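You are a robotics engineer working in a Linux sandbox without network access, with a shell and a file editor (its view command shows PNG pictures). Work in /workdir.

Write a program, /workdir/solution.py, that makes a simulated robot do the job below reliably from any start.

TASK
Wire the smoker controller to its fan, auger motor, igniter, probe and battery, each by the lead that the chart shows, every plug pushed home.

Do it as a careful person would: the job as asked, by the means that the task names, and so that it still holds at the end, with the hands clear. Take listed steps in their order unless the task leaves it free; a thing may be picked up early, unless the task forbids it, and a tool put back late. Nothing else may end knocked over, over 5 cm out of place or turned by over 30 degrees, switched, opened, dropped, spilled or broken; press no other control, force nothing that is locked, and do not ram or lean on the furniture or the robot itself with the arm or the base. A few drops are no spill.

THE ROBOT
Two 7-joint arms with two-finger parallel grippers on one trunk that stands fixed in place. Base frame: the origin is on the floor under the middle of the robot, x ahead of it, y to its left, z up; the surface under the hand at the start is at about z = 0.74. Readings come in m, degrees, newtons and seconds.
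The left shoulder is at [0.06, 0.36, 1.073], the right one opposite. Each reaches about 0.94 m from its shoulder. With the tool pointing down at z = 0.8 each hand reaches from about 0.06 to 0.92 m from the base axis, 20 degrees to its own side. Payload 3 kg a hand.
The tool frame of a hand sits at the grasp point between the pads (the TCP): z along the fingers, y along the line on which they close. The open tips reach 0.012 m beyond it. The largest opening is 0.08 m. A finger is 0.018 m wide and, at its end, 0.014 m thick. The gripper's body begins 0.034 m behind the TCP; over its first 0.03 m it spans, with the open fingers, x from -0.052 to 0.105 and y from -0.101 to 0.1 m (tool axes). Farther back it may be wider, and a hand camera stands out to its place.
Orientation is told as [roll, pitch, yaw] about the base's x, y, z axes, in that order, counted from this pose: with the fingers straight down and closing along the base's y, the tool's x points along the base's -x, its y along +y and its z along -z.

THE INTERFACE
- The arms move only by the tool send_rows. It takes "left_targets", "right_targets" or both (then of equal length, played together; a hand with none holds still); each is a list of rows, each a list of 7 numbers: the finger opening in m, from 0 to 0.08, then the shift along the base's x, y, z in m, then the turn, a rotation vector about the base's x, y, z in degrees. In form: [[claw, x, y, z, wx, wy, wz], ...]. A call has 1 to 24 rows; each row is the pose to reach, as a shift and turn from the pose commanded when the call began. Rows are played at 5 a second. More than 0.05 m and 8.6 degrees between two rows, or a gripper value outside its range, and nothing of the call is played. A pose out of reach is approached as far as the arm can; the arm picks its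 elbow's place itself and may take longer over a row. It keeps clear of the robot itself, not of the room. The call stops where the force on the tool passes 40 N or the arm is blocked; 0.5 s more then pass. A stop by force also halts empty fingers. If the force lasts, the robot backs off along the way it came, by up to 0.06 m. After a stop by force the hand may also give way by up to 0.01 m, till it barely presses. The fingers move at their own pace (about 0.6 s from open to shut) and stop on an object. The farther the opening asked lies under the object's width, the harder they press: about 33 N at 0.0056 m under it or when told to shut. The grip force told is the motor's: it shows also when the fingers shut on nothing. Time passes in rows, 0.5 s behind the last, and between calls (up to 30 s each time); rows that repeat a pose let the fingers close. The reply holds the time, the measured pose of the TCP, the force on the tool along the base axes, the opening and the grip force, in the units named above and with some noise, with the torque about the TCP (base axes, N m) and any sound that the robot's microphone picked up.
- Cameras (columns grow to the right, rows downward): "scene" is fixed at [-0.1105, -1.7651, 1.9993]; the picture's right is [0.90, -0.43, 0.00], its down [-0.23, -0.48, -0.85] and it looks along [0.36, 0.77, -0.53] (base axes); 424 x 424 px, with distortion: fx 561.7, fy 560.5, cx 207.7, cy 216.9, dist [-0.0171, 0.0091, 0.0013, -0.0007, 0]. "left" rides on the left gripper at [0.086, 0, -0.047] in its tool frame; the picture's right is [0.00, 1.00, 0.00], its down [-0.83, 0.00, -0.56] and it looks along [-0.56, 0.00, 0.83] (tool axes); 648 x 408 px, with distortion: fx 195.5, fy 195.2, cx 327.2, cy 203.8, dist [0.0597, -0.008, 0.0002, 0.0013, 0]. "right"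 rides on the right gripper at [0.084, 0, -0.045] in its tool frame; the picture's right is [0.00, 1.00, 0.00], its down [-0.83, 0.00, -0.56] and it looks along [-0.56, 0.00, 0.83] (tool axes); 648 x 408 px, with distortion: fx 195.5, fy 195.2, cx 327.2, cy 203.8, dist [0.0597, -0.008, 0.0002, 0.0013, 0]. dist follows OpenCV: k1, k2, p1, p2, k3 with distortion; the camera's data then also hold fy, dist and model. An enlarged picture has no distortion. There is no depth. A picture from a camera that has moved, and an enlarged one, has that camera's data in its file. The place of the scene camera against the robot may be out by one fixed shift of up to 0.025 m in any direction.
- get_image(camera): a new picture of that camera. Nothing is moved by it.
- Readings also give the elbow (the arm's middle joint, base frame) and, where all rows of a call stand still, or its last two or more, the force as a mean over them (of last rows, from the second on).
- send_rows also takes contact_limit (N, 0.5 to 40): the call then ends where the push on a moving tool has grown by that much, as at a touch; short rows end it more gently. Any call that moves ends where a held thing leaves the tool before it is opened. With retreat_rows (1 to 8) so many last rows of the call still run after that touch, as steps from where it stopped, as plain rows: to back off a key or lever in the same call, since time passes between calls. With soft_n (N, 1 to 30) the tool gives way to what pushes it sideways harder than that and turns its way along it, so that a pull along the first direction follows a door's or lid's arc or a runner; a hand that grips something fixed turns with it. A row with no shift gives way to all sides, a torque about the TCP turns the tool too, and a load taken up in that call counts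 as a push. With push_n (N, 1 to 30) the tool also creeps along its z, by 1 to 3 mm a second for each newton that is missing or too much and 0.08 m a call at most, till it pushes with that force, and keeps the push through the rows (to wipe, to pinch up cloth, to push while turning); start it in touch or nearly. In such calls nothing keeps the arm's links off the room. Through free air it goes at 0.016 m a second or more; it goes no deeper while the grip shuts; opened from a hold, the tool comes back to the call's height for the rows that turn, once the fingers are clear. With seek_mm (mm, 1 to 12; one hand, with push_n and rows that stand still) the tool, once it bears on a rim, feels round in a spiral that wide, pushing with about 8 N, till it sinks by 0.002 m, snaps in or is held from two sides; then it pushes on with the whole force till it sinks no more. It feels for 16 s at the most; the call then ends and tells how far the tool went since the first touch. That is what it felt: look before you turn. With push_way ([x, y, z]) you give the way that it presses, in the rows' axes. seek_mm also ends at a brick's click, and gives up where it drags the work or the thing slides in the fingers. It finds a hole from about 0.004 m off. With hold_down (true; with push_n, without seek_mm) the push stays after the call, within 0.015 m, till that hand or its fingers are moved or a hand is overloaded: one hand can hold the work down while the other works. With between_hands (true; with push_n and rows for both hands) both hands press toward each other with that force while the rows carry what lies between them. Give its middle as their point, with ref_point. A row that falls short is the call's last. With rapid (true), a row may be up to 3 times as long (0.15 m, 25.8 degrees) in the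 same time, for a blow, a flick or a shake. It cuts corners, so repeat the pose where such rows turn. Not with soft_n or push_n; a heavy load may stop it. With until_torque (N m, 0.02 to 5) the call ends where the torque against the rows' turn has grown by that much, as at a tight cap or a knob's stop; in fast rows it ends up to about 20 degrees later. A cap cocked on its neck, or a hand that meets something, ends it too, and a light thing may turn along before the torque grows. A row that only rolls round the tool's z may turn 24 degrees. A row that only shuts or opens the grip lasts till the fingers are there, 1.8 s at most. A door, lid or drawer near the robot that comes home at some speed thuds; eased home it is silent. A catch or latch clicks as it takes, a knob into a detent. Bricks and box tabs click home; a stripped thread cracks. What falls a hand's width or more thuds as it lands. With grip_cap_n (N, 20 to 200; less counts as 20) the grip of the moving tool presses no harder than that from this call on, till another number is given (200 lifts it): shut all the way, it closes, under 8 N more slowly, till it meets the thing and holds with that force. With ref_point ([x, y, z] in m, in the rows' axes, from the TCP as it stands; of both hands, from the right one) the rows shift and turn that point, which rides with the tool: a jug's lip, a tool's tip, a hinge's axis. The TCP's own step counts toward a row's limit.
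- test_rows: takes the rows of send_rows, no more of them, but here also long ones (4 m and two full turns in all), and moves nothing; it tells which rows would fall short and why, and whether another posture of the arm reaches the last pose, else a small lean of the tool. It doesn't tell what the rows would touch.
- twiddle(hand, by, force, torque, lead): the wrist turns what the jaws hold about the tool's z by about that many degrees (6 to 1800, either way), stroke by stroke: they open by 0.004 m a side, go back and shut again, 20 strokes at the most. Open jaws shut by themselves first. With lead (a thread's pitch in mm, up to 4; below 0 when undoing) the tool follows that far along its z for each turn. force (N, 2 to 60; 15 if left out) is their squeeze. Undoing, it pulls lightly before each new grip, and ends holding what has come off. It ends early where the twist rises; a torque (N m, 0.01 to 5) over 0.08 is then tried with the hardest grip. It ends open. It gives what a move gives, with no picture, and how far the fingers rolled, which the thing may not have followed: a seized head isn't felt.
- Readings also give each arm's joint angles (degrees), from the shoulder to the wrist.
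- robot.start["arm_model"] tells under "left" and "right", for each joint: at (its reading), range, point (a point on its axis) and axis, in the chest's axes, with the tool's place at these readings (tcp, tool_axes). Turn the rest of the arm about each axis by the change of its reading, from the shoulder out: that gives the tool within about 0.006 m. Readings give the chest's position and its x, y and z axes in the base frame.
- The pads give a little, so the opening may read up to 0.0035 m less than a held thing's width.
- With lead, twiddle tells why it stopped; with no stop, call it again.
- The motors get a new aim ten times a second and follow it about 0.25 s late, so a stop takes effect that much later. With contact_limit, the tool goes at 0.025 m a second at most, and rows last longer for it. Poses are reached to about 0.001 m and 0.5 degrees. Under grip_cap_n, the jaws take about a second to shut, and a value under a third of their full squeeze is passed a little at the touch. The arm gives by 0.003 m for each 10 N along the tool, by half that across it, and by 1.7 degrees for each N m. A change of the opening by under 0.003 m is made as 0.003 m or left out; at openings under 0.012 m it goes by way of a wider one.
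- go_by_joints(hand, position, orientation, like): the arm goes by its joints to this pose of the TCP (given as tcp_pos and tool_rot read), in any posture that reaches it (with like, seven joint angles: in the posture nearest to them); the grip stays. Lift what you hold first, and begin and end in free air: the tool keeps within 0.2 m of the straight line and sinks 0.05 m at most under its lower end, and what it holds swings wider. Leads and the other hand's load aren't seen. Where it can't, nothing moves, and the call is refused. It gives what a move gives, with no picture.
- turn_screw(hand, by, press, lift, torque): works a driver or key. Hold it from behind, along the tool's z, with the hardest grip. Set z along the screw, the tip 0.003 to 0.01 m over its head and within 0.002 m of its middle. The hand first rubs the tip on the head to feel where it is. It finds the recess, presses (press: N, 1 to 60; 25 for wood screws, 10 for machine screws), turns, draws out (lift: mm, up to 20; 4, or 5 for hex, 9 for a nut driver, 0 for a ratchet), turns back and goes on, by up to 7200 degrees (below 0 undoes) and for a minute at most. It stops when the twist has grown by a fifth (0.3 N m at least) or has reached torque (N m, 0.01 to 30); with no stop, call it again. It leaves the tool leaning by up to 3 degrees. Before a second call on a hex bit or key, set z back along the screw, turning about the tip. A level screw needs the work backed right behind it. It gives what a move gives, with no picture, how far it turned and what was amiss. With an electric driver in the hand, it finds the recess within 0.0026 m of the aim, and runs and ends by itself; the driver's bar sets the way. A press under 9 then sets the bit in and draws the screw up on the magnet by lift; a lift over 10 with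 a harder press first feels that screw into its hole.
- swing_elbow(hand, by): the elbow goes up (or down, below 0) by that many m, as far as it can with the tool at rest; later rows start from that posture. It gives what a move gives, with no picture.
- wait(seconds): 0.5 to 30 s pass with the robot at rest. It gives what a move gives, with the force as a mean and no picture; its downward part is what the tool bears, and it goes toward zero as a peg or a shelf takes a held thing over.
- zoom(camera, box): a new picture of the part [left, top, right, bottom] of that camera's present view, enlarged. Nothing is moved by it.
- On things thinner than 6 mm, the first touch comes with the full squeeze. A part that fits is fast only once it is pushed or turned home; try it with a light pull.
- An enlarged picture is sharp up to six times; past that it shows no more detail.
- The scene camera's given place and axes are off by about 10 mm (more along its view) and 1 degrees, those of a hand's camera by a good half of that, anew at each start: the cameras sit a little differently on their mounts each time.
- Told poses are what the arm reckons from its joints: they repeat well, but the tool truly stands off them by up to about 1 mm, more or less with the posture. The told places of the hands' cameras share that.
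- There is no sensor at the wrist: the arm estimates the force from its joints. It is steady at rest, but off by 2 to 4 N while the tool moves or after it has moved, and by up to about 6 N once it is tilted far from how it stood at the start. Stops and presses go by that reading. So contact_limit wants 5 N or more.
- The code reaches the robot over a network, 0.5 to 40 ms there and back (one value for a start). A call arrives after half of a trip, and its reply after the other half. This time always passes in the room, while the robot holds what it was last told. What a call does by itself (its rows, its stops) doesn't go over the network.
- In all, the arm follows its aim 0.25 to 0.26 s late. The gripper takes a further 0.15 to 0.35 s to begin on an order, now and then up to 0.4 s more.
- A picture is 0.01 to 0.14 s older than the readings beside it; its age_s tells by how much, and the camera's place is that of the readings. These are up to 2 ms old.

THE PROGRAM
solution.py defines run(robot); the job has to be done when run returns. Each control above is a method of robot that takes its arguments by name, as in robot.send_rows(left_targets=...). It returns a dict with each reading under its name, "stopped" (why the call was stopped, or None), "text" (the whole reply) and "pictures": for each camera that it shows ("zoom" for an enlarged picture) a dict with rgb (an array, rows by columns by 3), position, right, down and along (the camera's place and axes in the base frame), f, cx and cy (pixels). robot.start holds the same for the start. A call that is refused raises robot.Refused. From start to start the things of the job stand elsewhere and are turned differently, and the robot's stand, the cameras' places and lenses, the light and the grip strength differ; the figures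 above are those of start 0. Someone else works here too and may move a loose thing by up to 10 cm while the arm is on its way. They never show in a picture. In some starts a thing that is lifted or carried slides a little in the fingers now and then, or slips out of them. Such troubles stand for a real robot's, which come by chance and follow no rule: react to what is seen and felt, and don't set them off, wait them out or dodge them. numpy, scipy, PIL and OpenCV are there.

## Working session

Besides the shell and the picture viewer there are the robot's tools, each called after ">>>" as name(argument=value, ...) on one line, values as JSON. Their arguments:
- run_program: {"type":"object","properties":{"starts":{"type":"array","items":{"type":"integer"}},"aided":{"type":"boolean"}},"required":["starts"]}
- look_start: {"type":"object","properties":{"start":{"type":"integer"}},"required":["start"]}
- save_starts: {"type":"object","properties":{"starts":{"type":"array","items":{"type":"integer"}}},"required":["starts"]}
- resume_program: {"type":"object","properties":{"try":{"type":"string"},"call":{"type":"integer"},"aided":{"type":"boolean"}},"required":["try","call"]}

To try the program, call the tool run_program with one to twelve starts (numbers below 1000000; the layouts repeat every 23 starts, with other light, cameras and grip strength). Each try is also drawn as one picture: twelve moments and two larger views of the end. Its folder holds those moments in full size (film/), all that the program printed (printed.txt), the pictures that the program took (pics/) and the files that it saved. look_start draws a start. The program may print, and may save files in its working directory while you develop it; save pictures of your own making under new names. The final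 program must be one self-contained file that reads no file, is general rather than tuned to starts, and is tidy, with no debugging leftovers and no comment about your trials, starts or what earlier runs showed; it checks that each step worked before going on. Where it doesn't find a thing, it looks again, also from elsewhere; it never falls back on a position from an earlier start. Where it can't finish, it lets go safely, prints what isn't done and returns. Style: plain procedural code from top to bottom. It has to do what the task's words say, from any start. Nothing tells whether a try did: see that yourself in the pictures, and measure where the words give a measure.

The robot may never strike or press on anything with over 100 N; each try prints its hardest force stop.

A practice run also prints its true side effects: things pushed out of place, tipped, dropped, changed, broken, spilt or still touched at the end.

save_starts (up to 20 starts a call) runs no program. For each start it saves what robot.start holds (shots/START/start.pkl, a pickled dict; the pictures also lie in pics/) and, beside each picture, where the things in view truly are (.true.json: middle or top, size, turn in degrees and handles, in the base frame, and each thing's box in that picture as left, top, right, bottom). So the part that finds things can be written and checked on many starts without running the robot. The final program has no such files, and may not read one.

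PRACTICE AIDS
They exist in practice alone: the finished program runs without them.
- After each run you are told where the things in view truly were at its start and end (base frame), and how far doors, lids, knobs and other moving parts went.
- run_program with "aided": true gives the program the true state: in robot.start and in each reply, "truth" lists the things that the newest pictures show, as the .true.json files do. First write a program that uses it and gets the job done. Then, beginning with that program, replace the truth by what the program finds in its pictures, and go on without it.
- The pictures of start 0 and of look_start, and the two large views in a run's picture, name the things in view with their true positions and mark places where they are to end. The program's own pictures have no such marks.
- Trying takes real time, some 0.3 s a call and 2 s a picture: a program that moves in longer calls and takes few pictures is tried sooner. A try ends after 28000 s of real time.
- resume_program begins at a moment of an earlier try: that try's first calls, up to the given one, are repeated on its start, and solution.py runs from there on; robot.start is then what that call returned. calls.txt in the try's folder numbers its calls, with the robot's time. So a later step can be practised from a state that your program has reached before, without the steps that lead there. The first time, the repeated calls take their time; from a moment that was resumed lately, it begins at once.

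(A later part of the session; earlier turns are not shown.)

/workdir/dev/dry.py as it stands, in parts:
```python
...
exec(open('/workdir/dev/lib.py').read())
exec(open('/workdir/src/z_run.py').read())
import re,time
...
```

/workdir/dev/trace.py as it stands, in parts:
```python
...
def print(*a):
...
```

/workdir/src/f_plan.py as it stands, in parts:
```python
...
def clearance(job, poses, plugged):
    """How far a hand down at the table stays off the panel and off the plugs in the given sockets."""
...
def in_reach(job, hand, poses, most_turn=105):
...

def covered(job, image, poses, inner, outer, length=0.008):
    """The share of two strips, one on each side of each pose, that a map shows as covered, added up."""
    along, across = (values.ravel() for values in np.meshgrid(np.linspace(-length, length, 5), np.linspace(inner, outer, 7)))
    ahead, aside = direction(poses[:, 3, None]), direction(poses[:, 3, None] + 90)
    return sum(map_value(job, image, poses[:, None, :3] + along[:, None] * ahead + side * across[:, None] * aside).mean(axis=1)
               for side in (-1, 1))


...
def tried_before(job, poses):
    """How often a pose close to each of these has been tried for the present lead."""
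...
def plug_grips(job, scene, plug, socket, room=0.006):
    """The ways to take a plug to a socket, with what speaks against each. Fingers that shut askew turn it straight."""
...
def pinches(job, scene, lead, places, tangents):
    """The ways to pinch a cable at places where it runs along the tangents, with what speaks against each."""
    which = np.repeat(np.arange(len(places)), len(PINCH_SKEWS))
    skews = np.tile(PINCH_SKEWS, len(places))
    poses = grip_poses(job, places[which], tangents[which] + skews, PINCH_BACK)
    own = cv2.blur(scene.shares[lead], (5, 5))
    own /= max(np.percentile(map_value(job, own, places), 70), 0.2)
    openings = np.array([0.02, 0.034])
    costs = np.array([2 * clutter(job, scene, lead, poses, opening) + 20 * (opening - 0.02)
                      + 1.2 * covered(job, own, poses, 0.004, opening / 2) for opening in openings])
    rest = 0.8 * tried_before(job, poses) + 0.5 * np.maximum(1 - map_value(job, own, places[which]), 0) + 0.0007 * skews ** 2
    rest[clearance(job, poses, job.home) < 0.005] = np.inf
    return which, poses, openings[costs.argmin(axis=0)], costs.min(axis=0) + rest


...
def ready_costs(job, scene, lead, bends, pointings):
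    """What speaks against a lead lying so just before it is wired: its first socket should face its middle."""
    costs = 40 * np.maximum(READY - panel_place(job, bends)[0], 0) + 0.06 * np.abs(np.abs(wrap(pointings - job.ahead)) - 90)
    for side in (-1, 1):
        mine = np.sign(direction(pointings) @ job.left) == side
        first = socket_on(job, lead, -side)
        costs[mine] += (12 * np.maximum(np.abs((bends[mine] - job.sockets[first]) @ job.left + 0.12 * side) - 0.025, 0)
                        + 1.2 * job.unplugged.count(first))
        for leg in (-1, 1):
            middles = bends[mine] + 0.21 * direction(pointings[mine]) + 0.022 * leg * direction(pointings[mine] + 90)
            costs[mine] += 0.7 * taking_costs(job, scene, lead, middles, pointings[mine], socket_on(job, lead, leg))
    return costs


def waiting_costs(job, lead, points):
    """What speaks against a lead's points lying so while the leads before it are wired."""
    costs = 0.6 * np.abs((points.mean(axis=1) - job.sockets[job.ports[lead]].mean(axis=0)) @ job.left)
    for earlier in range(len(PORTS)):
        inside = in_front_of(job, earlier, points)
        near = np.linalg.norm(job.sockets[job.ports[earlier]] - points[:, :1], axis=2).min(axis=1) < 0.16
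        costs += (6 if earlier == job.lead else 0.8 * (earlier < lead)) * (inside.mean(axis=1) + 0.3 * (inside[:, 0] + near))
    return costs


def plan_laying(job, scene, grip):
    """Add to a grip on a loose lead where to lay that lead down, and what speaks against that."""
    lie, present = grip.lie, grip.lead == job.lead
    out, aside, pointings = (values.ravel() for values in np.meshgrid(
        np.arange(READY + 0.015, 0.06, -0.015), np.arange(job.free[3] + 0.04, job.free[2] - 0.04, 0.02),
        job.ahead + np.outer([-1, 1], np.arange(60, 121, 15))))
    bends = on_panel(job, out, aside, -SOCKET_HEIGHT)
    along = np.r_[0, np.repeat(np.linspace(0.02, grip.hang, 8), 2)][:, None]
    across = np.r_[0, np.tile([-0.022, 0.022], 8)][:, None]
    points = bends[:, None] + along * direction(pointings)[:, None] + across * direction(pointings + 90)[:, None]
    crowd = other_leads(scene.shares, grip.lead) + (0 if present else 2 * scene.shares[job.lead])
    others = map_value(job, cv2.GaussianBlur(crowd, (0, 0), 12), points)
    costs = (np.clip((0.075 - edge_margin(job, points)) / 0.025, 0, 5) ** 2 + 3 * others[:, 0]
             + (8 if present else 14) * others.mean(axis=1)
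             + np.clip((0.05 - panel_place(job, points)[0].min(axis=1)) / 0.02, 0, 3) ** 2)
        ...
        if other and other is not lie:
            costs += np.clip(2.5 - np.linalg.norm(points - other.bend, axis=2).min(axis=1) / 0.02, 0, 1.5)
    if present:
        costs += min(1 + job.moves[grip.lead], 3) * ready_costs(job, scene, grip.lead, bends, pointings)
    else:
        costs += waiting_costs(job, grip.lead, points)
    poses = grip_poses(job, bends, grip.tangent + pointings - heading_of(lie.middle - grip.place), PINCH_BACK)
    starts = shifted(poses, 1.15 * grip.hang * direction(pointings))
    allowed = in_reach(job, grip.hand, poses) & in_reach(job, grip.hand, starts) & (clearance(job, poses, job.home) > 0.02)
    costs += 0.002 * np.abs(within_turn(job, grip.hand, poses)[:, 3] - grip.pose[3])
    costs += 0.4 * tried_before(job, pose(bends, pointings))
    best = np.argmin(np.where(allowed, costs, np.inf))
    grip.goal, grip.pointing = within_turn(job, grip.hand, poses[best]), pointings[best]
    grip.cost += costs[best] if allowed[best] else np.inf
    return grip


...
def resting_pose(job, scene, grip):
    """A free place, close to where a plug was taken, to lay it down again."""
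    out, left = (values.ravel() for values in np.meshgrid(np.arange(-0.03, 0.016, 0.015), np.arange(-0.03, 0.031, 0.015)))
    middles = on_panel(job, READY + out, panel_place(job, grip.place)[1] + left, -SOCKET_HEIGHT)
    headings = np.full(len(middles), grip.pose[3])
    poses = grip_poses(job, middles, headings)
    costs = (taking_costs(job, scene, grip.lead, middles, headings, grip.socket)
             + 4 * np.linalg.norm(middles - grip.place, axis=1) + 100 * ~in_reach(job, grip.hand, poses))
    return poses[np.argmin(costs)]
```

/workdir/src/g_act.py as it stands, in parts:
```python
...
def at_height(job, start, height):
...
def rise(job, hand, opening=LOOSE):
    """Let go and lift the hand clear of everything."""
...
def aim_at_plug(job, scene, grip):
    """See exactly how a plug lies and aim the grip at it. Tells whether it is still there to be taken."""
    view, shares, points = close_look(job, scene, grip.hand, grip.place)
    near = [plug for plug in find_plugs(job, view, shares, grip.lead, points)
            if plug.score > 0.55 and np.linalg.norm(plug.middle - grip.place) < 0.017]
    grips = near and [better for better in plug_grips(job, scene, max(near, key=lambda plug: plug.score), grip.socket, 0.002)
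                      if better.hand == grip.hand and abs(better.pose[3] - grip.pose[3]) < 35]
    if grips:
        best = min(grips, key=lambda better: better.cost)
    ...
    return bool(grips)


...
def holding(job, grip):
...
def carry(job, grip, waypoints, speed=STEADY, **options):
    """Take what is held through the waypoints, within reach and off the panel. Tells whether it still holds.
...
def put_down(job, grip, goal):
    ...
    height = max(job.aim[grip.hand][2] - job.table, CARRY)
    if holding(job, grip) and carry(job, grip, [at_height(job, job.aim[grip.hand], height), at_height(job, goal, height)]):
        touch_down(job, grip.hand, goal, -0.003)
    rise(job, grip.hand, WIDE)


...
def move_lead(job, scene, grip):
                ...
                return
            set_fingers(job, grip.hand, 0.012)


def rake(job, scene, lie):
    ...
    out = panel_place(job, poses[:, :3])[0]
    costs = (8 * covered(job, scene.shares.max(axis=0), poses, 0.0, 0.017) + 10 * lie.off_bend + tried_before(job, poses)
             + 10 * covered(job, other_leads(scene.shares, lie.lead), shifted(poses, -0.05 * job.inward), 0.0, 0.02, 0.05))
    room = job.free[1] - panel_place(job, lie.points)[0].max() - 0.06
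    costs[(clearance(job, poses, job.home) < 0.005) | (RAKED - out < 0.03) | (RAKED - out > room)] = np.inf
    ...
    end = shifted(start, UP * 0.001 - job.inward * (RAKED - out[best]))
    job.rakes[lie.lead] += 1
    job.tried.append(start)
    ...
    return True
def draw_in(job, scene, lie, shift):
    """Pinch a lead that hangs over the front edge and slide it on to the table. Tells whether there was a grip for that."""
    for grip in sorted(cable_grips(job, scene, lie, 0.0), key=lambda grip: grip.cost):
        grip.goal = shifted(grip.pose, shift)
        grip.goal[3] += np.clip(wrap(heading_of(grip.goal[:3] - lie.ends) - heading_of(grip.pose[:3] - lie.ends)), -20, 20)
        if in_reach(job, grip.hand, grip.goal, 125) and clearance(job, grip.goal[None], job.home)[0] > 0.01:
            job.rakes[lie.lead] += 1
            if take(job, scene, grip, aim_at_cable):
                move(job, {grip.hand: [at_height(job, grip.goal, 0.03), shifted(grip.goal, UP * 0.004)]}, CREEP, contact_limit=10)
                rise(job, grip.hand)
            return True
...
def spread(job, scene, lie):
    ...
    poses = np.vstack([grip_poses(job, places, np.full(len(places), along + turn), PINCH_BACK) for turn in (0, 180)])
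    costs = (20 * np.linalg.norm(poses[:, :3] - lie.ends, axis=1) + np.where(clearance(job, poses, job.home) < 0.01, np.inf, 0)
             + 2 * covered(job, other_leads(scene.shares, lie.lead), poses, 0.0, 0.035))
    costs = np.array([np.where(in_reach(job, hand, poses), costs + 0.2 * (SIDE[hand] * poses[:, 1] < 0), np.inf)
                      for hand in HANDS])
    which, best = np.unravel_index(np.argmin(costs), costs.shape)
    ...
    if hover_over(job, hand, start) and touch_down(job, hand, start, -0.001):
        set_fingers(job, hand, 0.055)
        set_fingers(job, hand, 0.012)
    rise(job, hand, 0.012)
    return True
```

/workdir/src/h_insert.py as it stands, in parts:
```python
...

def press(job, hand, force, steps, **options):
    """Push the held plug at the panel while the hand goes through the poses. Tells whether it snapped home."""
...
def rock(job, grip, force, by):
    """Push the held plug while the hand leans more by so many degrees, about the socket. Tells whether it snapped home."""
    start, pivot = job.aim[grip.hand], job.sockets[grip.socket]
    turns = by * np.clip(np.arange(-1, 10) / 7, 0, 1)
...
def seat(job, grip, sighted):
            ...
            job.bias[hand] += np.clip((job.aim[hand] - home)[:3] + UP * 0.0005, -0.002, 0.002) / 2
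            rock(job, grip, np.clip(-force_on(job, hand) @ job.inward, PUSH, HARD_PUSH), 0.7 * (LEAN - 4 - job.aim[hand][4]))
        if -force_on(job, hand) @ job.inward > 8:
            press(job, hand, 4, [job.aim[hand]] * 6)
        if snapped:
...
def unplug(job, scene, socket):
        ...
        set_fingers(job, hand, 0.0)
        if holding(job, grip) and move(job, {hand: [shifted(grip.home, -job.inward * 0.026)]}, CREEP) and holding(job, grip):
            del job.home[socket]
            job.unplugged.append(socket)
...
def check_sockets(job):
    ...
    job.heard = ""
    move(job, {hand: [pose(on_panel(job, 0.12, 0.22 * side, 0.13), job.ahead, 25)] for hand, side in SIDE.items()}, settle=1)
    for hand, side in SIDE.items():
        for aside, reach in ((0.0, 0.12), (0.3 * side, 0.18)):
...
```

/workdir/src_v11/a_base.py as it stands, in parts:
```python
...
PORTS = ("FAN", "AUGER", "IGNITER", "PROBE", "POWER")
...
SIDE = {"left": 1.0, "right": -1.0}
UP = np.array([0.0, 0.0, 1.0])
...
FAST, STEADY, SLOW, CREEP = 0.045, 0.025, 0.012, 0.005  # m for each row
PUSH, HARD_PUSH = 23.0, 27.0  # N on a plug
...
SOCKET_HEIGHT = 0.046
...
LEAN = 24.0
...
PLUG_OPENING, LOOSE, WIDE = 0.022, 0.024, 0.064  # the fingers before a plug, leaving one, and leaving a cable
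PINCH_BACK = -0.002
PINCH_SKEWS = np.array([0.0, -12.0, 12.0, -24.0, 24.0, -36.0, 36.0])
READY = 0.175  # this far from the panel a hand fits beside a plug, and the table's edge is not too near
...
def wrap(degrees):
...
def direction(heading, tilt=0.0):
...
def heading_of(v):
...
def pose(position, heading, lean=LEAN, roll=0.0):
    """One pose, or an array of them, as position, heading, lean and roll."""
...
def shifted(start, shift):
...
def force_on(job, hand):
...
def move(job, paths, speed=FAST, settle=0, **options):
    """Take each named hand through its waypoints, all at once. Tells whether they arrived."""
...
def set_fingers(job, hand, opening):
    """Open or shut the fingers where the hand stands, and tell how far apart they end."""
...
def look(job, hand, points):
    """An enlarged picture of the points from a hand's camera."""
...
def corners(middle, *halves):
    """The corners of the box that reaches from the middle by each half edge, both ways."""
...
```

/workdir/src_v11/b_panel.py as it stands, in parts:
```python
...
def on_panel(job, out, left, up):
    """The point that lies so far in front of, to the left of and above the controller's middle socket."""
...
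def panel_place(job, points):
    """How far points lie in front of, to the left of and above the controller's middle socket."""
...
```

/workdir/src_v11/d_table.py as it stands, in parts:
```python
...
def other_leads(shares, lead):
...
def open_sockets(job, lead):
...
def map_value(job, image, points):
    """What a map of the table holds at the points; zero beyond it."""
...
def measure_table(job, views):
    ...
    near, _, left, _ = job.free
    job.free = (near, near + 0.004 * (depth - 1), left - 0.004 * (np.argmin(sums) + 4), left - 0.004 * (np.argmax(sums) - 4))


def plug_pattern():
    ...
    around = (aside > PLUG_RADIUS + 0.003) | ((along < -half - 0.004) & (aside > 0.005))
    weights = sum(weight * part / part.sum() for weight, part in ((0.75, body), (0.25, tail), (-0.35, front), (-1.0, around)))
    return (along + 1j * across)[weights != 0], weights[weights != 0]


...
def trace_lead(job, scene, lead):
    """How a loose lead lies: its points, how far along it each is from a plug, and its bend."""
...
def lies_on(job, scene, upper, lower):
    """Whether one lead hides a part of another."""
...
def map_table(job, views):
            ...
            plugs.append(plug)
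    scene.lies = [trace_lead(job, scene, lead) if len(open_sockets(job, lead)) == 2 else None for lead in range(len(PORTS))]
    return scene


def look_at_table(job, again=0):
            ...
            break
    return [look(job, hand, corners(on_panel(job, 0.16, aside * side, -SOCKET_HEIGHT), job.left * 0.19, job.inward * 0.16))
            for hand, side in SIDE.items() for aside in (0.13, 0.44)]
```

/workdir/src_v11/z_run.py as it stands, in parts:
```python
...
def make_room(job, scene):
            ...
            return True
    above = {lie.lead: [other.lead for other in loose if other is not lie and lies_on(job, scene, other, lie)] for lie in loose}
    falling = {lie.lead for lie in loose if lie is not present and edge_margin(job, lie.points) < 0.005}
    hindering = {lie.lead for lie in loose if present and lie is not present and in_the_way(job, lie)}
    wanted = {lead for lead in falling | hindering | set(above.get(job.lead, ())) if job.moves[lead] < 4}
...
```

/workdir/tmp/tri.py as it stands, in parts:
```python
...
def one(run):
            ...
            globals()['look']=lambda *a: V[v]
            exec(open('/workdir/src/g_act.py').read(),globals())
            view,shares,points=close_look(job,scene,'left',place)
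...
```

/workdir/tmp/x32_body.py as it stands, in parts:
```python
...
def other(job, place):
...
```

```bash
cd /workdir && cp -r src src_v12raw && cat > tmp/tidy.py <<'EOF'
import re
def sub(path, old, new):
    s = open(path).read()
    assert s.count(old) == 1, (path, s.count(old), old)
    open(path, "w").write(s.replace(old, new))

d = "src/d_table.py"
sub(d, """    job.free = (near, near + 0.004 * (depth - 1), left - 0.004 * (np.argmin(sums) + 4), left - 0.004 * (np.argmax(sums) - 4))
""", """    job.free = (near, near + 0.004 * (depth - 1),
                left - 0.004 * (np.argmin(sums) + 4), left - 0.004 * (np.argmax(sums) - 4))
""")
sub(d, """    weights = sum(weight * part / part.sum() for weight, part in ((0.75, body), (0.25, tail), (-0.35, front), (-1.0, around)))
""", """    weights = sum(weight * part / part.sum()
                  for weight, part in ((0.75, body), (0.25, tail), (-0.35, front), (-1.0, around)))
""")
sub(d, """    scene.lies = [trace_lead(job, scene, lead) if len(open_sockets(job, lead)) == 2 else None for lead in range(len(PORTS))]
""", """    scene.lies = [trace_lead(job, scene, lead) if len(open_sockets(job, lead)) == 2 else None
                  for lead in range(len(PORTS))]
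""")
sub(d, """    return [look(job, hand, corners(on_panel(job, 0.16, aside * side, -SOCKET_HEIGHT), job.left * 0.19, job.inward * 0.16))
""", """    halves = job.left * 0.19, job.inward * 0.16
    return [look(job, hand, corners(on_panel(job, 0.16, aside * side, -SOCKET_HEIGHT), *halves))
""")

f = "src/f_plan.py"
sub(f, """def covered(job, image, poses, inner, outer, length=0.008):""", '''def combined(*choices):
    """Every combination of the choices, as one array for each of them."""
    return [values.ravel() for values in np.meshgrid(*choices)]


def covered(job, image, poses, inner, outer, length=0.008):''')
sub(f, """    along, across = (values.ravel() for values in np.meshgrid(np.linspace(-length, length, 5), np.linspace(inner, outer, 7)))
    ahead, aside = direction(poses[:, 3, None]), direction(poses[:, 3, None] + 90)
    return sum(map_value(job, image, poses[:, None, :3] + along[:, None] * ahead + side * across[:, None] * aside).mean(axis=1)
               for side in (-1, 1))
""", """    along, across = combined(np.linspace(-length, length, 5), np.linspace(inner, outer, 7))
    middles = poses[:, None, :3] + along[:, None] * direction(poses[:, 3, None])
    aside = across[:, None] * direction(poses[:, 3, None] + 90)
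    return sum(map_value(job, image, middles + side * aside).mean(axis=1) for side in (-1, 1))
""")
sub(f, """    rest = 0.8 * tried_before(job, poses) + 0.5 * np.maximum(1 - map_value(job, own, places[which]), 0) + 0.0007 * skews ** 2
""", """    faint = np.maximum(1 - map_value(job, own, places[which]), 0)
    rest = 0.8 * tried_before(job, poses) + 0.5 * faint + 0.0007 * skews ** 2
""")
sub(f, """    costs = 40 * np.maximum(READY - panel_place(job, bends)[0], 0) + 0.06 * np.abs(np.abs(wrap(pointings - job.ahead)) - 90)
""", """    askew = np.abs(np.abs(wrap(pointings - job.ahead)) - 90)
    costs = 40 * np.maximum(READY - panel_place(job, bends)[0], 0) + 0.06 * askew
""")
sub(f, """        costs += (6 if earlier == job.lead else 0.8 * (earlier < lead)) * (inside.mean(axis=1) + 0.3 * (inside[:, 0] + near))
""", """        weight = 6 if earlier == job.lead else 0.8 * (earlier < lead)
        costs += weight * (inside.mean(axis=1) + 0.3 * (inside[:, 0] + near))
""")
sub(f, """    out, aside, pointings = (values.ravel() for values in np.meshgrid(
        np.arange(READY + 0.015, 0.06, -0.015), np.arange(job.free[3] + 0.04, job.free[2] - 0.04, 0.02),
        job.ahead + np.outer([-1, 1], np.arange(60, 121, 15))))
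""", """    out, aside, pointings = combined(np.arange(READY + 0.015, 0.06, -0.015),
                                     np.arange(job.free[3] + 0.04, job.free[2] - 0.04, 0.02),
                                     job.ahead + np.outer([-1, 1], np.arange(60, 121, 15)))
""")
sub(f, """    allowed = in_reach(job, grip.hand, poses) & in_reach(job, grip.hand, starts) & (clearance(job, poses, job.home) > 0.02)
""", """    allowed = in_reach(job, grip.hand, poses) & in_reach(job, grip.hand, starts)
    allowed &= clearance(job, poses, job.home) > 0.02
""")
sub(f, """    out, left = (values.ravel() for values in np.meshgrid(np.arange(-0.03, 0.016, 0.015), np.arange(-0.03, 0.031, 0.015)))
""", """    out, left = combined(np.arange(-0.03, 0.016, 0.015), np.arange(-0.03, 0.031, 0.015))
""")

g = "src/g_act.py"
sub(g, """    grips = near and [better for better in plug_grips(job, scene, max(near, key=lambda plug: plug.score), grip.socket, 0.002)
                      if better.hand == grip.hand and abs(better.pose[3] - grip.pose[3]) < 35]
""", """    if not near:
        return False
    plug = max(near, key=lambda plug: plug.score)
    grips = [better for better in plug_grips(job, scene, plug, grip.socket, 0.002)
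             if better.hand == grip.hand and abs(better.pose[3] - grip.pose[3]) < 35]
""")
sub(g, """    if holding(job, grip) and carry(job, grip, [at_height(job, job.aim[grip.hand], height), at_height(job, goal, height)]):
""", """    way = [at_height(job, job.aim[grip.hand], height), at_height(job, goal, height)]
    if holding(job, grip) and carry(job, grip, way):
""")
sub(g, """    costs = (8 * covered(job, scene.shares.max(axis=0), poses, 0.0, 0.017) + 10 * lie.off_bend + tried_before(job, poses)
             + 10 * covered(job, other_leads(scene.shares, lie.lead), shifted(poses, -0.05 * job.inward), 0.0, 0.02, 0.05))
""", """    under = covered(job, scene.shares.max(axis=0), poses, 0.0, 0.017)
    swept = covered(job, other_leads(scene.shares, lie.lead), shifted(poses, -0.05 * job.inward), 0.0, 0.02, 0.05)
    costs = 8 * under + 10 * swept + 10 * lie.off_bend + tried_before(job, poses)
""")
sub(g, '''    """Pinch a lead that hangs over the front edge and slide it on to the table. Tells whether there was a grip for that."""
''', '''    """Pinch a lead that hangs over the front edge and slide it on to the table. Tells whether it could be tried."""
''')
sub(g, """        grip.goal[3] += np.clip(wrap(heading_of(grip.goal[:3] - lie.ends) - heading_of(grip.pose[:3] - lie.ends)), -20, 20)
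""", """        swing = heading_of(grip.goal[:3] - lie.ends) - heading_of(grip.pose[:3] - lie.ends)
        grip.goal[3] += np.clip(wrap(swing), -20, 20)
""")
sub(g, """                move(job, {grip.hand: [at_height(job, grip.goal, 0.03), shifted(grip.goal, UP * 0.004)]}, CREEP, contact_limit=10)
""", """                way = [at_height(job, grip.goal, 0.03), shifted(grip.goal, UP * 0.004)]
                move(job, {grip.hand: way}, CREEP, contact_limit=10)
""")
sub(g, """    costs = (20 * np.linalg.norm(poses[:, :3] - lie.ends, axis=1) + np.where(clearance(job, poses, job.home) < 0.01, np.inf, 0)
             + 2 * covered(job, other_leads(scene.shares, lie.lead), poses, 0.0, 0.035))
""", """    costs = (20 * np.linalg.norm(poses[:, :3] - lie.ends, axis=1)
             + 2 * covered(job, other_leads(scene.shares, lie.lead), poses, 0.0, 0.035))
    costs[clearance(job, poses, job.home) < 0.01] = np.inf
""")
sub(g, """        set_fingers(job, hand, 0.055)
        set_fingers(job, hand, 0.012)
    rise(job, hand, 0.012)
""", """        set_fingers(job, hand, SPREAD)
        set_fingers(job, hand, AJAR)
    rise(job, hand, AJAR)
""")
sub(g, """            set_fingers(job, grip.hand, 0.012)
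""", """            set_fingers(job, grip.hand, AJAR)
""")
sub("src/a_base.py", """PINCH_BACK = -0.002
""", """AJAR, SPREAD = 0.012, 0.055  # the fingers nearly shut, and parting the legs of a lead
PINCH_BACK = -0.002
""")

h = "src/h_insert.py"
sub(h, '''    """Push the held plug while the hand leans more by so many degrees, about the socket. Tells whether it snapped home."""
''', '''    """Push the held plug while the hand leans about the socket by so many degrees. Tells whether it snapped home."""
''')
sub(h, """            rock(job, grip, np.clip(-force_on(job, hand) @ job.inward, PUSH, HARD_PUSH), 0.7 * (LEAN - 4 - job.aim[hand][4]))
        if -force_on(job, hand) @ job.inward > 8:
""", """            rock(job, grip, np.clip(push_of(job, hand), PUSH, HARD_PUSH), 0.7 * (LEAN - 4 - job.aim[hand][4]))
        if push_of(job, hand) > 8:
""")
sub(h, '''def press(job, hand, force, steps, **options):''', '''def push_of(job, hand):
    return -force_on(job, hand) @ job.inward


def press(job, hand, force, steps, **options):''')
sub(h, """        if holding(job, grip) and move(job, {hand: [shifted(grip.home, -job.inward * 0.026)]}, CREEP) and holding(job, grip):
""", """        drawn = shifted(grip.home, -job.inward * 0.026)
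        if holding(job, grip) and move(job, {hand: [drawn]}, CREEP) and holding(job, grip):
""")
sub(h, """    move(job, {hand: [pose(on_panel(job, 0.12, 0.22 * side, 0.13), job.ahead, 25)] for hand, side in SIDE.items()}, settle=1)
""", """    goals = {hand: [pose(on_panel(job, 0.12, 0.22 * side, 0.13), job.ahead, 25)] for hand, side in SIDE.items()}
    move(job, goals, settle=1)
""")

z = "src/z_run.py"
sub(z, """    above = {lie.lead: [other.lead for other in loose if other is not lie and lies_on(job, scene, other, lie)] for lie in loose}
""", """    above = {lie.lead: [other.lead for other in loose if other is not lie and lies_on(job, scene, other, lie)]
             for lie in loose}
""")
for p in (g, z):
    s = open(p).read().replace("job.rakes", "job.drags")
    open(p, "w").write(s)
EOF
python3 tmp/tidy.py && awk 'length>120 {print FILENAME": "FNR": "$0}' src/*.py; grep -rn "rakes" dev/*.py | head; cat dev/mk.sh; cat src/b_panel.py src/c_chart.py
```

```text
dev/dry.py:16:    job.unplugged=[]; job.rakes=[0]*5; job.just_laid=True
dev/state.py:23:    job=SimpleNamespace(robot=robot,reading=robot.start,heard='',aim={},home=dict.fromkeys(home),lead=lead,tried=[],moves=[0]*5,rakes=[0]*5,just_laid=False,unplugged=[],misses=dict.fromkeys(HANDS,0),bias={h:np.zeros(3) for h in HANDS},**j)
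#!/bin/bash
# usage: mk.sh [experiment file]  -> solution.py with dev logging
cd /workdir
if [ -n "$1" ]; then cat src/[a-y]_*.py dev/log.py $1 > solution.py; else cat src/[a-z]_*.py dev/log.py dev/trace.py > solution.py; fi
python3 -m py_compile solution.py && echo built
# ---------------------------------------------------------------- the sockets

def find_rings(view, middle, left, reach, height, step=0.0005, least=0.8):
    """Pixels of the socket rings on the upright plane through middle that runs along left."""
    corner = middle + left * reach + UP * height
    plane = grid(corner, -left * step, -UP * step, int(2 * reach / step), int(2 * height / step))
    image, inside = resample(view, plane)
    grey = image.astype(np.float32).mean(axis=2)
    half = int(np.ceil(RING_RADIUS / step))
    radius = np.hypot(*np.mgrid[-half:half + 1, -half:half + 1]) * step
    window = (radius < RING_RADIUS - 0.0015).astype(np.float32)
    window /= window.sum()
    pattern = np.clip((radius - HOLE_RADIUS) / 0.0016 + 0.5, 0, 1)
    pattern -= (pattern * window).sum()
    pattern = (pattern * window / np.sqrt((pattern ** 2 * window).sum())).astype(np.float32)
    mean = cv2.filter2D(grey, -1, window)
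    spread = np.sqrt(np.maximum(cv2.filter2D(grey * grey, -1, window) - mean * mean, 0) + (0.04 * mean + 1) ** 2)
    score = cv2.filter2D(grey, -1, pattern) / spread
    score[~ndimage.minimum_filter(inside, 2 * half + 1, mode="constant")] = 0
    found = []
    for row, column in np.argwhere((score > least) & (score == ndimage.maximum_filter(score, 2 * half))):
        right, down = ((a - c) / (2 * (a - 2 * b + c)) for a, b, c in
                       (score[row, column - 1:column + 2], score[row - 1:row + 2, column]))
        found.append(plane[row, column] - (left * right + UP * down) * step)
    return project(view, np.array(found).reshape(-1, 3))


def row_of_five(view, pixels, height):
    """The five evenly spaced rings of the controller, from left to right, or None."""
    points = on_plane(view, pixels, UP * height, UP)
    best, best_error = None, 0.004
    for i, j in combinations(np.argsort(-points[:, 1]), 2):
        span = points[j] - points[i]
        if abs(np.linalg.norm(span) / (4 * SOCKET_PITCH) - 1) < 0.12 and abs(span[0]) < 0.5 * abs(span[1]):
            gaps = np.linalg.norm(points[i] + np.outer(np.linspace(0, 1, 5), span) - points[:, None], axis=2)
            if gaps.min(axis=0).max() < best_error:
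                best, best_error = pixels[gaps.argmin(axis=0)], gaps.min(axis=0).max()
    return best


def set_panel(job, sockets):
    """The panel's frame from its sockets, of which the controller's are the first five."""
    left = np.linalg.svd(sockets[:, :2] - sockets[:, :2].mean(axis=0))[2][0]
    job.left = np.r_[left * np.sign(left[1]), 0.0]
    job.inward = np.cross(job.left, UP)
    job.ahead = heading_of(job.inward)
    job.middle = sockets[:5].mean(axis=0)
    job.table = job.middle[2] - SOCKET_HEIGHT
    job.sockets = sockets


def on_panel(job, out, left, up):
    """The point that lies so far in front of, to the left of and above the controller's middle socket."""
    return job.middle + np.stack(np.broadcast_arrays(out, left, up), axis=-1) @ [-job.inward, job.left, UP]


def panel_place(job, points):
    """How far points lie in front of, to the left of and above the controller's middle socket."""
    shift = points - job.middle
    return -shift @ job.inward, shift @ job.left, shift[..., 2]


def find_controller(job):
    """Look along the table, from several places if need be, for the controller's row of sockets."""
    height = TABLE_GUESS + SOCKET_HEIGHT
    across = np.array([0.0, 1.0, 0.0])
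    for x, y, z in ((0.62, 0.0, 1.02), (0.58, 0.12, 0.96), (0.58, -0.12, 0.96), (0.50, 0.0, 1.0)):
        move(job, {hand: [pose([x, y + 0.22 * SIDE[hand], z], 0, 35)] for hand in HANDS}, settle=1)
        for offset in (0.04, 0.2, -0.12):
            for hand in HANDS:
                middle = np.array([x + 0.18, y + offset * SIDE[hand], height])
                view = look(job, hand, corners(middle, across * 0.21, UP * 0.08))
                row = row_of_five(view, find_rings(view, middle, across, 0.3, 0.1, 0.0008, 0.7), height)
                if row is not None:
                    set_panel(job, on_plane(view, row, UP * height, UP))
                    return
    raise CannotFinish("the controller was not found")


def adjust(job, sightings, sockets, caution):
    """Fit the sockets' places and both cameras' mounts to sightings (view, socket numbers, pixels)."""
    def misses(values):
        points, errors = values[12:].reshape(-1, 3), dict(zip(HANDS, values[:12].reshape(2, 6)))
        parts = [values[:12] * caution, (points - sockets).ravel() * 0.002,
                 (points[:, 2] - points[:5, 2].mean()) * 0.1]
        for view, numbers, pixels in sightings:
            place_camera(view, errors[view.hand])
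            scale = np.linalg.norm(points[numbers] - view.origin, axis=1, keepdims=True) / view.focal
            parts.append(((project(view, points[numbers]) - pixels) * scale).ravel())
        return np.concatenate(parts) * 1000

    guess = np.r_[job.mount["left"].error, job.mount["right"].error, sockets.ravel()]
    values = least_squares(misses, guess, loss="soft_l1", f_scale=0.3, x_scale=0.01).x
    for hand, error in zip(HANDS, values[:12].reshape(2, 6)):
        job.mount[hand].error = error
    set_panel(job, values[12:].reshape(-1, 3))
    return np.percentile(np.abs(misses(values)[12 + 4 * len(sockets):]), 90) / 1000


def device_sockets(job, rings, gate):
    """Places in the controller's row, besides its own sockets, where several views show a ring."""
    points = np.vstack([on_plane(view, pixels, job.middle, job.inward) for view, pixels in rings])
    points = points[(np.abs(points[:, 2] - job.middle[2]) < gate)
                    & (np.abs((points - job.middle) @ job.left) > 2.8 * SOCKET_PITCH)]
    points = points[np.argsort(-points @ job.left)]
    groups = np.split(points, np.flatnonzero(-np.diff(points @ job.left) > 0.025) + 1)
    return np.array([np.median(group, axis=0) for group in groups if len(group) >= 3]).reshape(-1, 3)


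def fit_panel(job, rings):
    """Match the rings seen to sockets and fit, ever more strictly. Tells whether all ten agree well."""
    rows = [(view, row_of_five(view, pixels, job.middle[2])) for view, pixels in rings]
    rows = [(view, np.arange(5), row) for view, row in rows if row is not None]
    if len({view.hand for view, _, _ in rows}) < 2:
        return False
    miss = adjust(job, rows, job.sockets[:5], 0.06)
    for gate in (0.019, 0.014, 0.006):
        for view, _ in rings:
            place_camera(view, job.mount[view.hand].error)
        sockets = np.vstack([job.sockets[:5], device_sockets(job, rings, gate)])
        sightings = []
        for view, pixels in rings:
            gaps = np.linalg.norm(on_plane(view, pixels, job.middle, job.inward)[:, None] - sockets, axis=2)
            near, numbers = np.nonzero(gaps < gate)
            sightings.append((view, numbers, pixels[near]))
        miss = adjust(job, sightings, sockets, 0.02)
    return len(job.sockets) == 10 and miss < 0.001


def calibrate(job):
    """See the sockets from differently turned hands; that gives their places and the cameras' mounts."""
    stations = [(0.14, 0.22, 0.13, 25, 30, 0), (0.10, 0.21, 0.16, 35, 0, 0), (0.10, 0.21, 0.13, 0, 15, 24),
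                (0.09, 0.23, 0.08, -20, 30, 0), (0.13, 0.22, 0.12, 20, 28, -24)]
    rings = []
    for extra in (0.0, 0.03, -0.02):
        for out, aside, up, turn, lean, roll in stations:
            move(job, {hand: [pose(on_panel(job, out + abs(extra), (aside + extra) * side, up),
                                   job.ahead - turn * side, lean, roll * side)]
                       for hand, side in SIDE.items()}, settle=1)
            for hand, side in SIDE.items():
                for aside, reach in ((0.0, 0.12), (0.3 * side, 0.18)):
                    middle = on_panel(job, 0, aside, 0)
                    view = look(job, hand, corners(middle, job.left * reach, UP * 0.045))
                    rings.append((view, find_rings(view, middle, job.left, reach + 0.04, 0.04)))
        if fit_panel(job, rings):
            return [view for view, _ in rings]
    raise CannotFinish("the ten sockets were not found")


# ---------------------------------------------------------------- labels and chart

def word_scores(image, heights):
    """How well each port's name, light on dark or dark on light, fits somewhere in a picture."""
    grey = cv2.GaussianBlur(image.astype(np.float32).mean(axis=2), (0, 0), 1.2)
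    scores = np.zeros(len(PORTS))
    for number, word in enumerate(PORTS):
        canvas = cv2.putText(np.zeros((80, 400), np.uint8), word, (10, 62), cv2.FONT_HERSHEY_SIMPLEX, 2, 255, 7)
        x, y, width, height = cv2.boundingRect(canvas)
        for size, stretch in product(heights, np.arange(0.9, 1.32, 0.04)):
            shape = cv2.resize(canvas[y:y + height, x:x + width].astype(np.float32),
                               (int(size * stretch * width / height), size), interpolation=cv2.INTER_AREA)
            shape = cv2.GaussianBlur(np.pad(shape, ((2, 2), (4, 4))), (0, 0), 1.2)
            if shape.shape[1] < grey.shape[1]:
                fit = np.abs(cv2.matchTemplate(grey, shape, cv2.TM_CCOEFF_NORMED)).max()
                scores[number] = max(scores[number], fit)
    return scores


def match_words(scores):
    """For each port, the picture that shows its name; None if a name is not clearly there."""
    ports, pictures = linear_sum_assignment(-np.transpose(scores))
    return pictures if np.asarray(scores)[pictures, ports].min() > 0.7 else None


def read_labels(job, views):
    """For each port, the numbers of the controller's socket and of the device's socket with its name."""
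    scores = []
    for socket in job.sockets:
        plane = grid(socket + job.left * 0.032 + UP * 0.025, -job.left * 0.0005, -UP * 0.0005, 128, 34)
        showing = sorted((view for view in views if resample(view, plane)[1].all()),
                         key=lambda view: np.linalg.norm(socket - view.origin) / view.focal
                         / (unit(socket - view.origin) @ job.inward) ** 2)
        scores.append(np.max([word_scores(resample(view, plane)[0], range(13, 24, 2)) for view in showing[:3]], axis=0))
    controller, devices = match_words(scores[:5]), match_words(scores[5:])
    if controller is None or devices is None:
        raise CannotFinish("the labels of the sockets could not be read")
    return [[int(a), int(b) + 5] for a, b in zip(controller, devices)]


def chroma(ratio):
    """The tint of a colour that is given as a ratio to its ground, as a complex number."""
    return ratio @ np.exp(2j * np.pi / 3 * np.arange(3)) / np.maximum(ratio.sum(axis=-1), 0.3)


def find_bars(image):
    """The left and right ends of the chart's coloured bars in an upright picture, from top to bottom."""
    smooth = cv2.GaussianBlur(image, (0, 0), 1.0)
    tint = np.abs(chroma((smooth + 6.0) / (cv2.medianBlur(smooth, 41) + 6.0)))
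    labels, _ = ndimage.label(cv2.morphologyEx(np.uint8(tint > 0.13), cv2.MORPH_OPEN, np.ones((2, 7), np.uint8)))
    bars = []
    for number, (rows, columns) in enumerate(ndimage.find_objects(labels), 1):
        y, x = np.nonzero(labels[rows, columns] == number)
        if 60 < x.max() < 300 and 0.015 < len(x) / x.max() ** 2 < 0.12:
            ends = np.array([0, x.max()])
            bars.append(np.c_[ends + columns.start, np.polyval(np.polyfit(x, y, 1), ends) + rows.start])
    stacks = [[bar for bar in bars if (np.abs(bar - other) < (other[1, 0] - other[0, 0]) * np.array([0.35, 0.9])).all()]
              for other in bars]
    return np.array(sorted(max(stacks, key=len, default=[]), key=lambda bar: bar[0, 1]))


def chart_colours(image):
    """For each port, the colour of the bar beside its name, as a ratio to the paper; or None."""
    bars = find_bars(image)
    if len(bars) < 3:
        return None
    gaps = np.diff(bars[:, :, 1].mean(axis=1))
    rows = np.r_[0, np.cumsum(np.round(gaps / max(gaps.min(), 5)))]
    flat = np.array([[(120 + 160 * end, 34 * (row + 2.5)) for end in (0, 1)] for row in rows])
    mapping = cv2.findHomography(bars.reshape(-1, 2), flat.reshape(-1, 2))[0]
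    if mapping is None:
        return None
    strips = cv2.warpPerspective(image, mapping, (280, 34 * 9), borderMode=cv2.BORDER_REPLICATE).reshape(9, 34, 280, 3)
    found = match_words([word_scores(strip[:, :124], range(13, 20, 2)) for strip in strips])
    if found is None or np.ptp(found) != len(PORTS) - 1:
        return None
    paper = np.median(strips[found, :8, 124:136], axis=(0, 1, 2))
    return [(np.median(strips[row, 16:19, 130:270], axis=(0, 1)) + 1) / (paper + 1) for row in found]


def read_chart(job):
    """Look behind the panel, from several places if need be, and read the colour of each port's lead."""
    for out, aside, up in ((0.17, 0.2, 0.28), (0.12, 0.16, 0.33), (0.2, 0.3, 0.25)):
        move(job, {hand: [pose(on_panel(job, out, aside * side, up), job.ahead, 35)] for hand, side in SIDE.items()},
             settle=1)
        for offset, hand in product((0.06, 0.26, -0.14, 0.46, -0.34), HANDS):
            middle = on_panel(job, -0.28, offset, 0.1)
            view = look(job, hand, corners(middle, job.left * 0.3, UP * 0.17))
            plane = grid(middle + job.left * 0.3 + UP * 0.17, -job.left * 0.001, -UP * 0.001, 600, 340)
            colours = chart_colours(resample(view, plane)[0])
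            if colours is not None:
                return colours
    raise CannotFinish("the chart could not be read")
```

```bash
cd /workdir && sed -i 's/rakes/drags/' dev/dry.py dev/state.py && grep -n "rakes" dev/*.py; cat > tmp/unused.py <<'EOF'
import ast, sys, collections
src = open(sys.argv[1]).read()
tree = ast.parse(src)
loads = collections.Counter(n.id for n in ast.walk(tree) if isinstance(n, ast.Name) and isinstance(n.ctx, ast.Load))
top = []
for n in tree.body:
    if isinstance(n, (ast.FunctionDef, ast.ClassDef)): top.append(n.name)
    elif isinstance(n, ast.Assign): top += [t.id for t in ast.walk(n) if isinstance(t, ast.Name) and isinstance(t.ctx, ast.Store)]
    elif isinstance(n, (ast.Import, ast.ImportFrom)): top += [a.asname or a.name for a in n.names]
print("unused top:", [t for t in top if not loads[t]])
print("dups:", [t for t, c in collections.Counter(top).items() if c > 1])
import builtins
for f in tree.body:
    if isinstance(f, ast.FunctionDef):
        st = {n.id for n in ast.walk(f) if isinstance(n, ast.Name) and isinstance(n.ctx, ast.Store)} | {a.arg for n in ast.walk(f) if isinstance(n, ast.arguments) for a in n.args + ([n.vararg] if n.vararg else []) + ([n.kwarg] if n.kwarg else [])}
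        st |= {n.name for n in ast.walk(f) if isinstance(n, ast.FunctionDef) and n is not f} | {n.name for n in ast.walk(f) if isinstance(n, ast.ExceptHandler) and n.name}
        ld = {n.id for n in ast.walk(f) if isinstance(n, ast.Name) and isinstance(n.ctx, ast.Load)}
        un = [x for x in st - ld if x != "_"]
        und = [x for x in ld - st - set(top) if not hasattr(builtins, x)]
        sh = [x for x in st & set(top)]
        if un or und or sh: print(f.name, "unused", un, "undefined", und, "shadows", sh)
EOF
cat src/[a-z]_*.py > tmp/clean.py && python3 tmp/unused.py tmp/clean.py; grep -n -B3 "^# -----" tmp/clean.py | head -70; tail -3 tmp/clean.py; python3 dev/dry.py 048_start243 "[3]" 2>&1 | tail -20
```

```text
unused top: ['run']
dups: []
find_rings unused [] undefined [] shadows ['spread']
49-    """The job cannot be taken any further."""
50-
51-
52:# ---------------------------------------------------------------- geometry
--
87-    return Rotation.from_matrix(end @ start.T).as_rotvec(degrees=True)
88-
89-
90:# ---------------------------------------------------------------- moving
--
172-    return job.reading[hand + "_width"]
173-
174-
175:# ---------------------------------------------------------------- cameras
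--
257-    return corner + np.arange(width)[None, :, None] * across + np.arange(height)[:, None, None] * down
258-
259-
260:# ---------------------------------------------------------------- the sockets
--
406-    raise CannotFinish("the ten sockets were not found")
407-
408-
409:# ---------------------------------------------------------------- labels and chart
--
501-    raise CannotFinish("the chart could not be read")
502-
503-
504:# ---------------------------------------------------------------- the leads on the table
--
714-            for hand, side in SIDE.items() for aside in (0.13, 0.44)]
715-
716-
717:# ---------------------------------------------------------------- where a hand can go and grip
--
868-    return grips
869-
870-
871:# ---------------------------------------------------------------- where a lead is to lie
--
1017-    return poses[np.argmin(costs)]
1018-
1019-
1020:# ---------------------------------------------------------------- taking and putting down
--
1285-    return True
1286-
1287-
1288:# ---------------------------------------------------------------- plugging in
--
1424-                    job.home.pop(np.argmin(gaps), None)
1425-
1426-
1427:# ---------------------------------------------------------------- the job
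        let_go(job)
        missing = [name for lead, name in enumerate(PORTS) if job.ports is None or open_sockets(job, lead)]
        print(f"Not done: {', '.join(missing)} ({trouble}).")
3 o [2, 2, 2, 2, 2] d14.42  lift g l (0.168 +0.364 h-167) -> (0.068 +0.576 h-120) hand -3 c1.99  2.0s
```

```bash
cd /workdir && sed -i 's/    spread = np.sqrt(np.maximum(cv2.filter2D(grey \* grey/    scatter = np.sqrt(np.maximum(cv2.filter2D(grey * grey/; s|score = cv2.filter2D(grey, -1, pattern) / spread|score = cv2.filter2D(grey, -1, pattern) / scatter|' src/b_panel.py && cat src/[a-z]_*.py > solution.py && python3 tmp/unused.py solution.py && python3 -m py_compile solution.py && awk 'length>120' solution.py | wc -l && grep -n "open(\|imwrite\|pickle\|truth" solution.py; rm -rf src_v12 && cp -r src src_v12 && cp solution.py final_v12.py && wc solution.py
```

```text
unused top: ['run']
dups: []
0
 1544  9757 79187 solution.py
```

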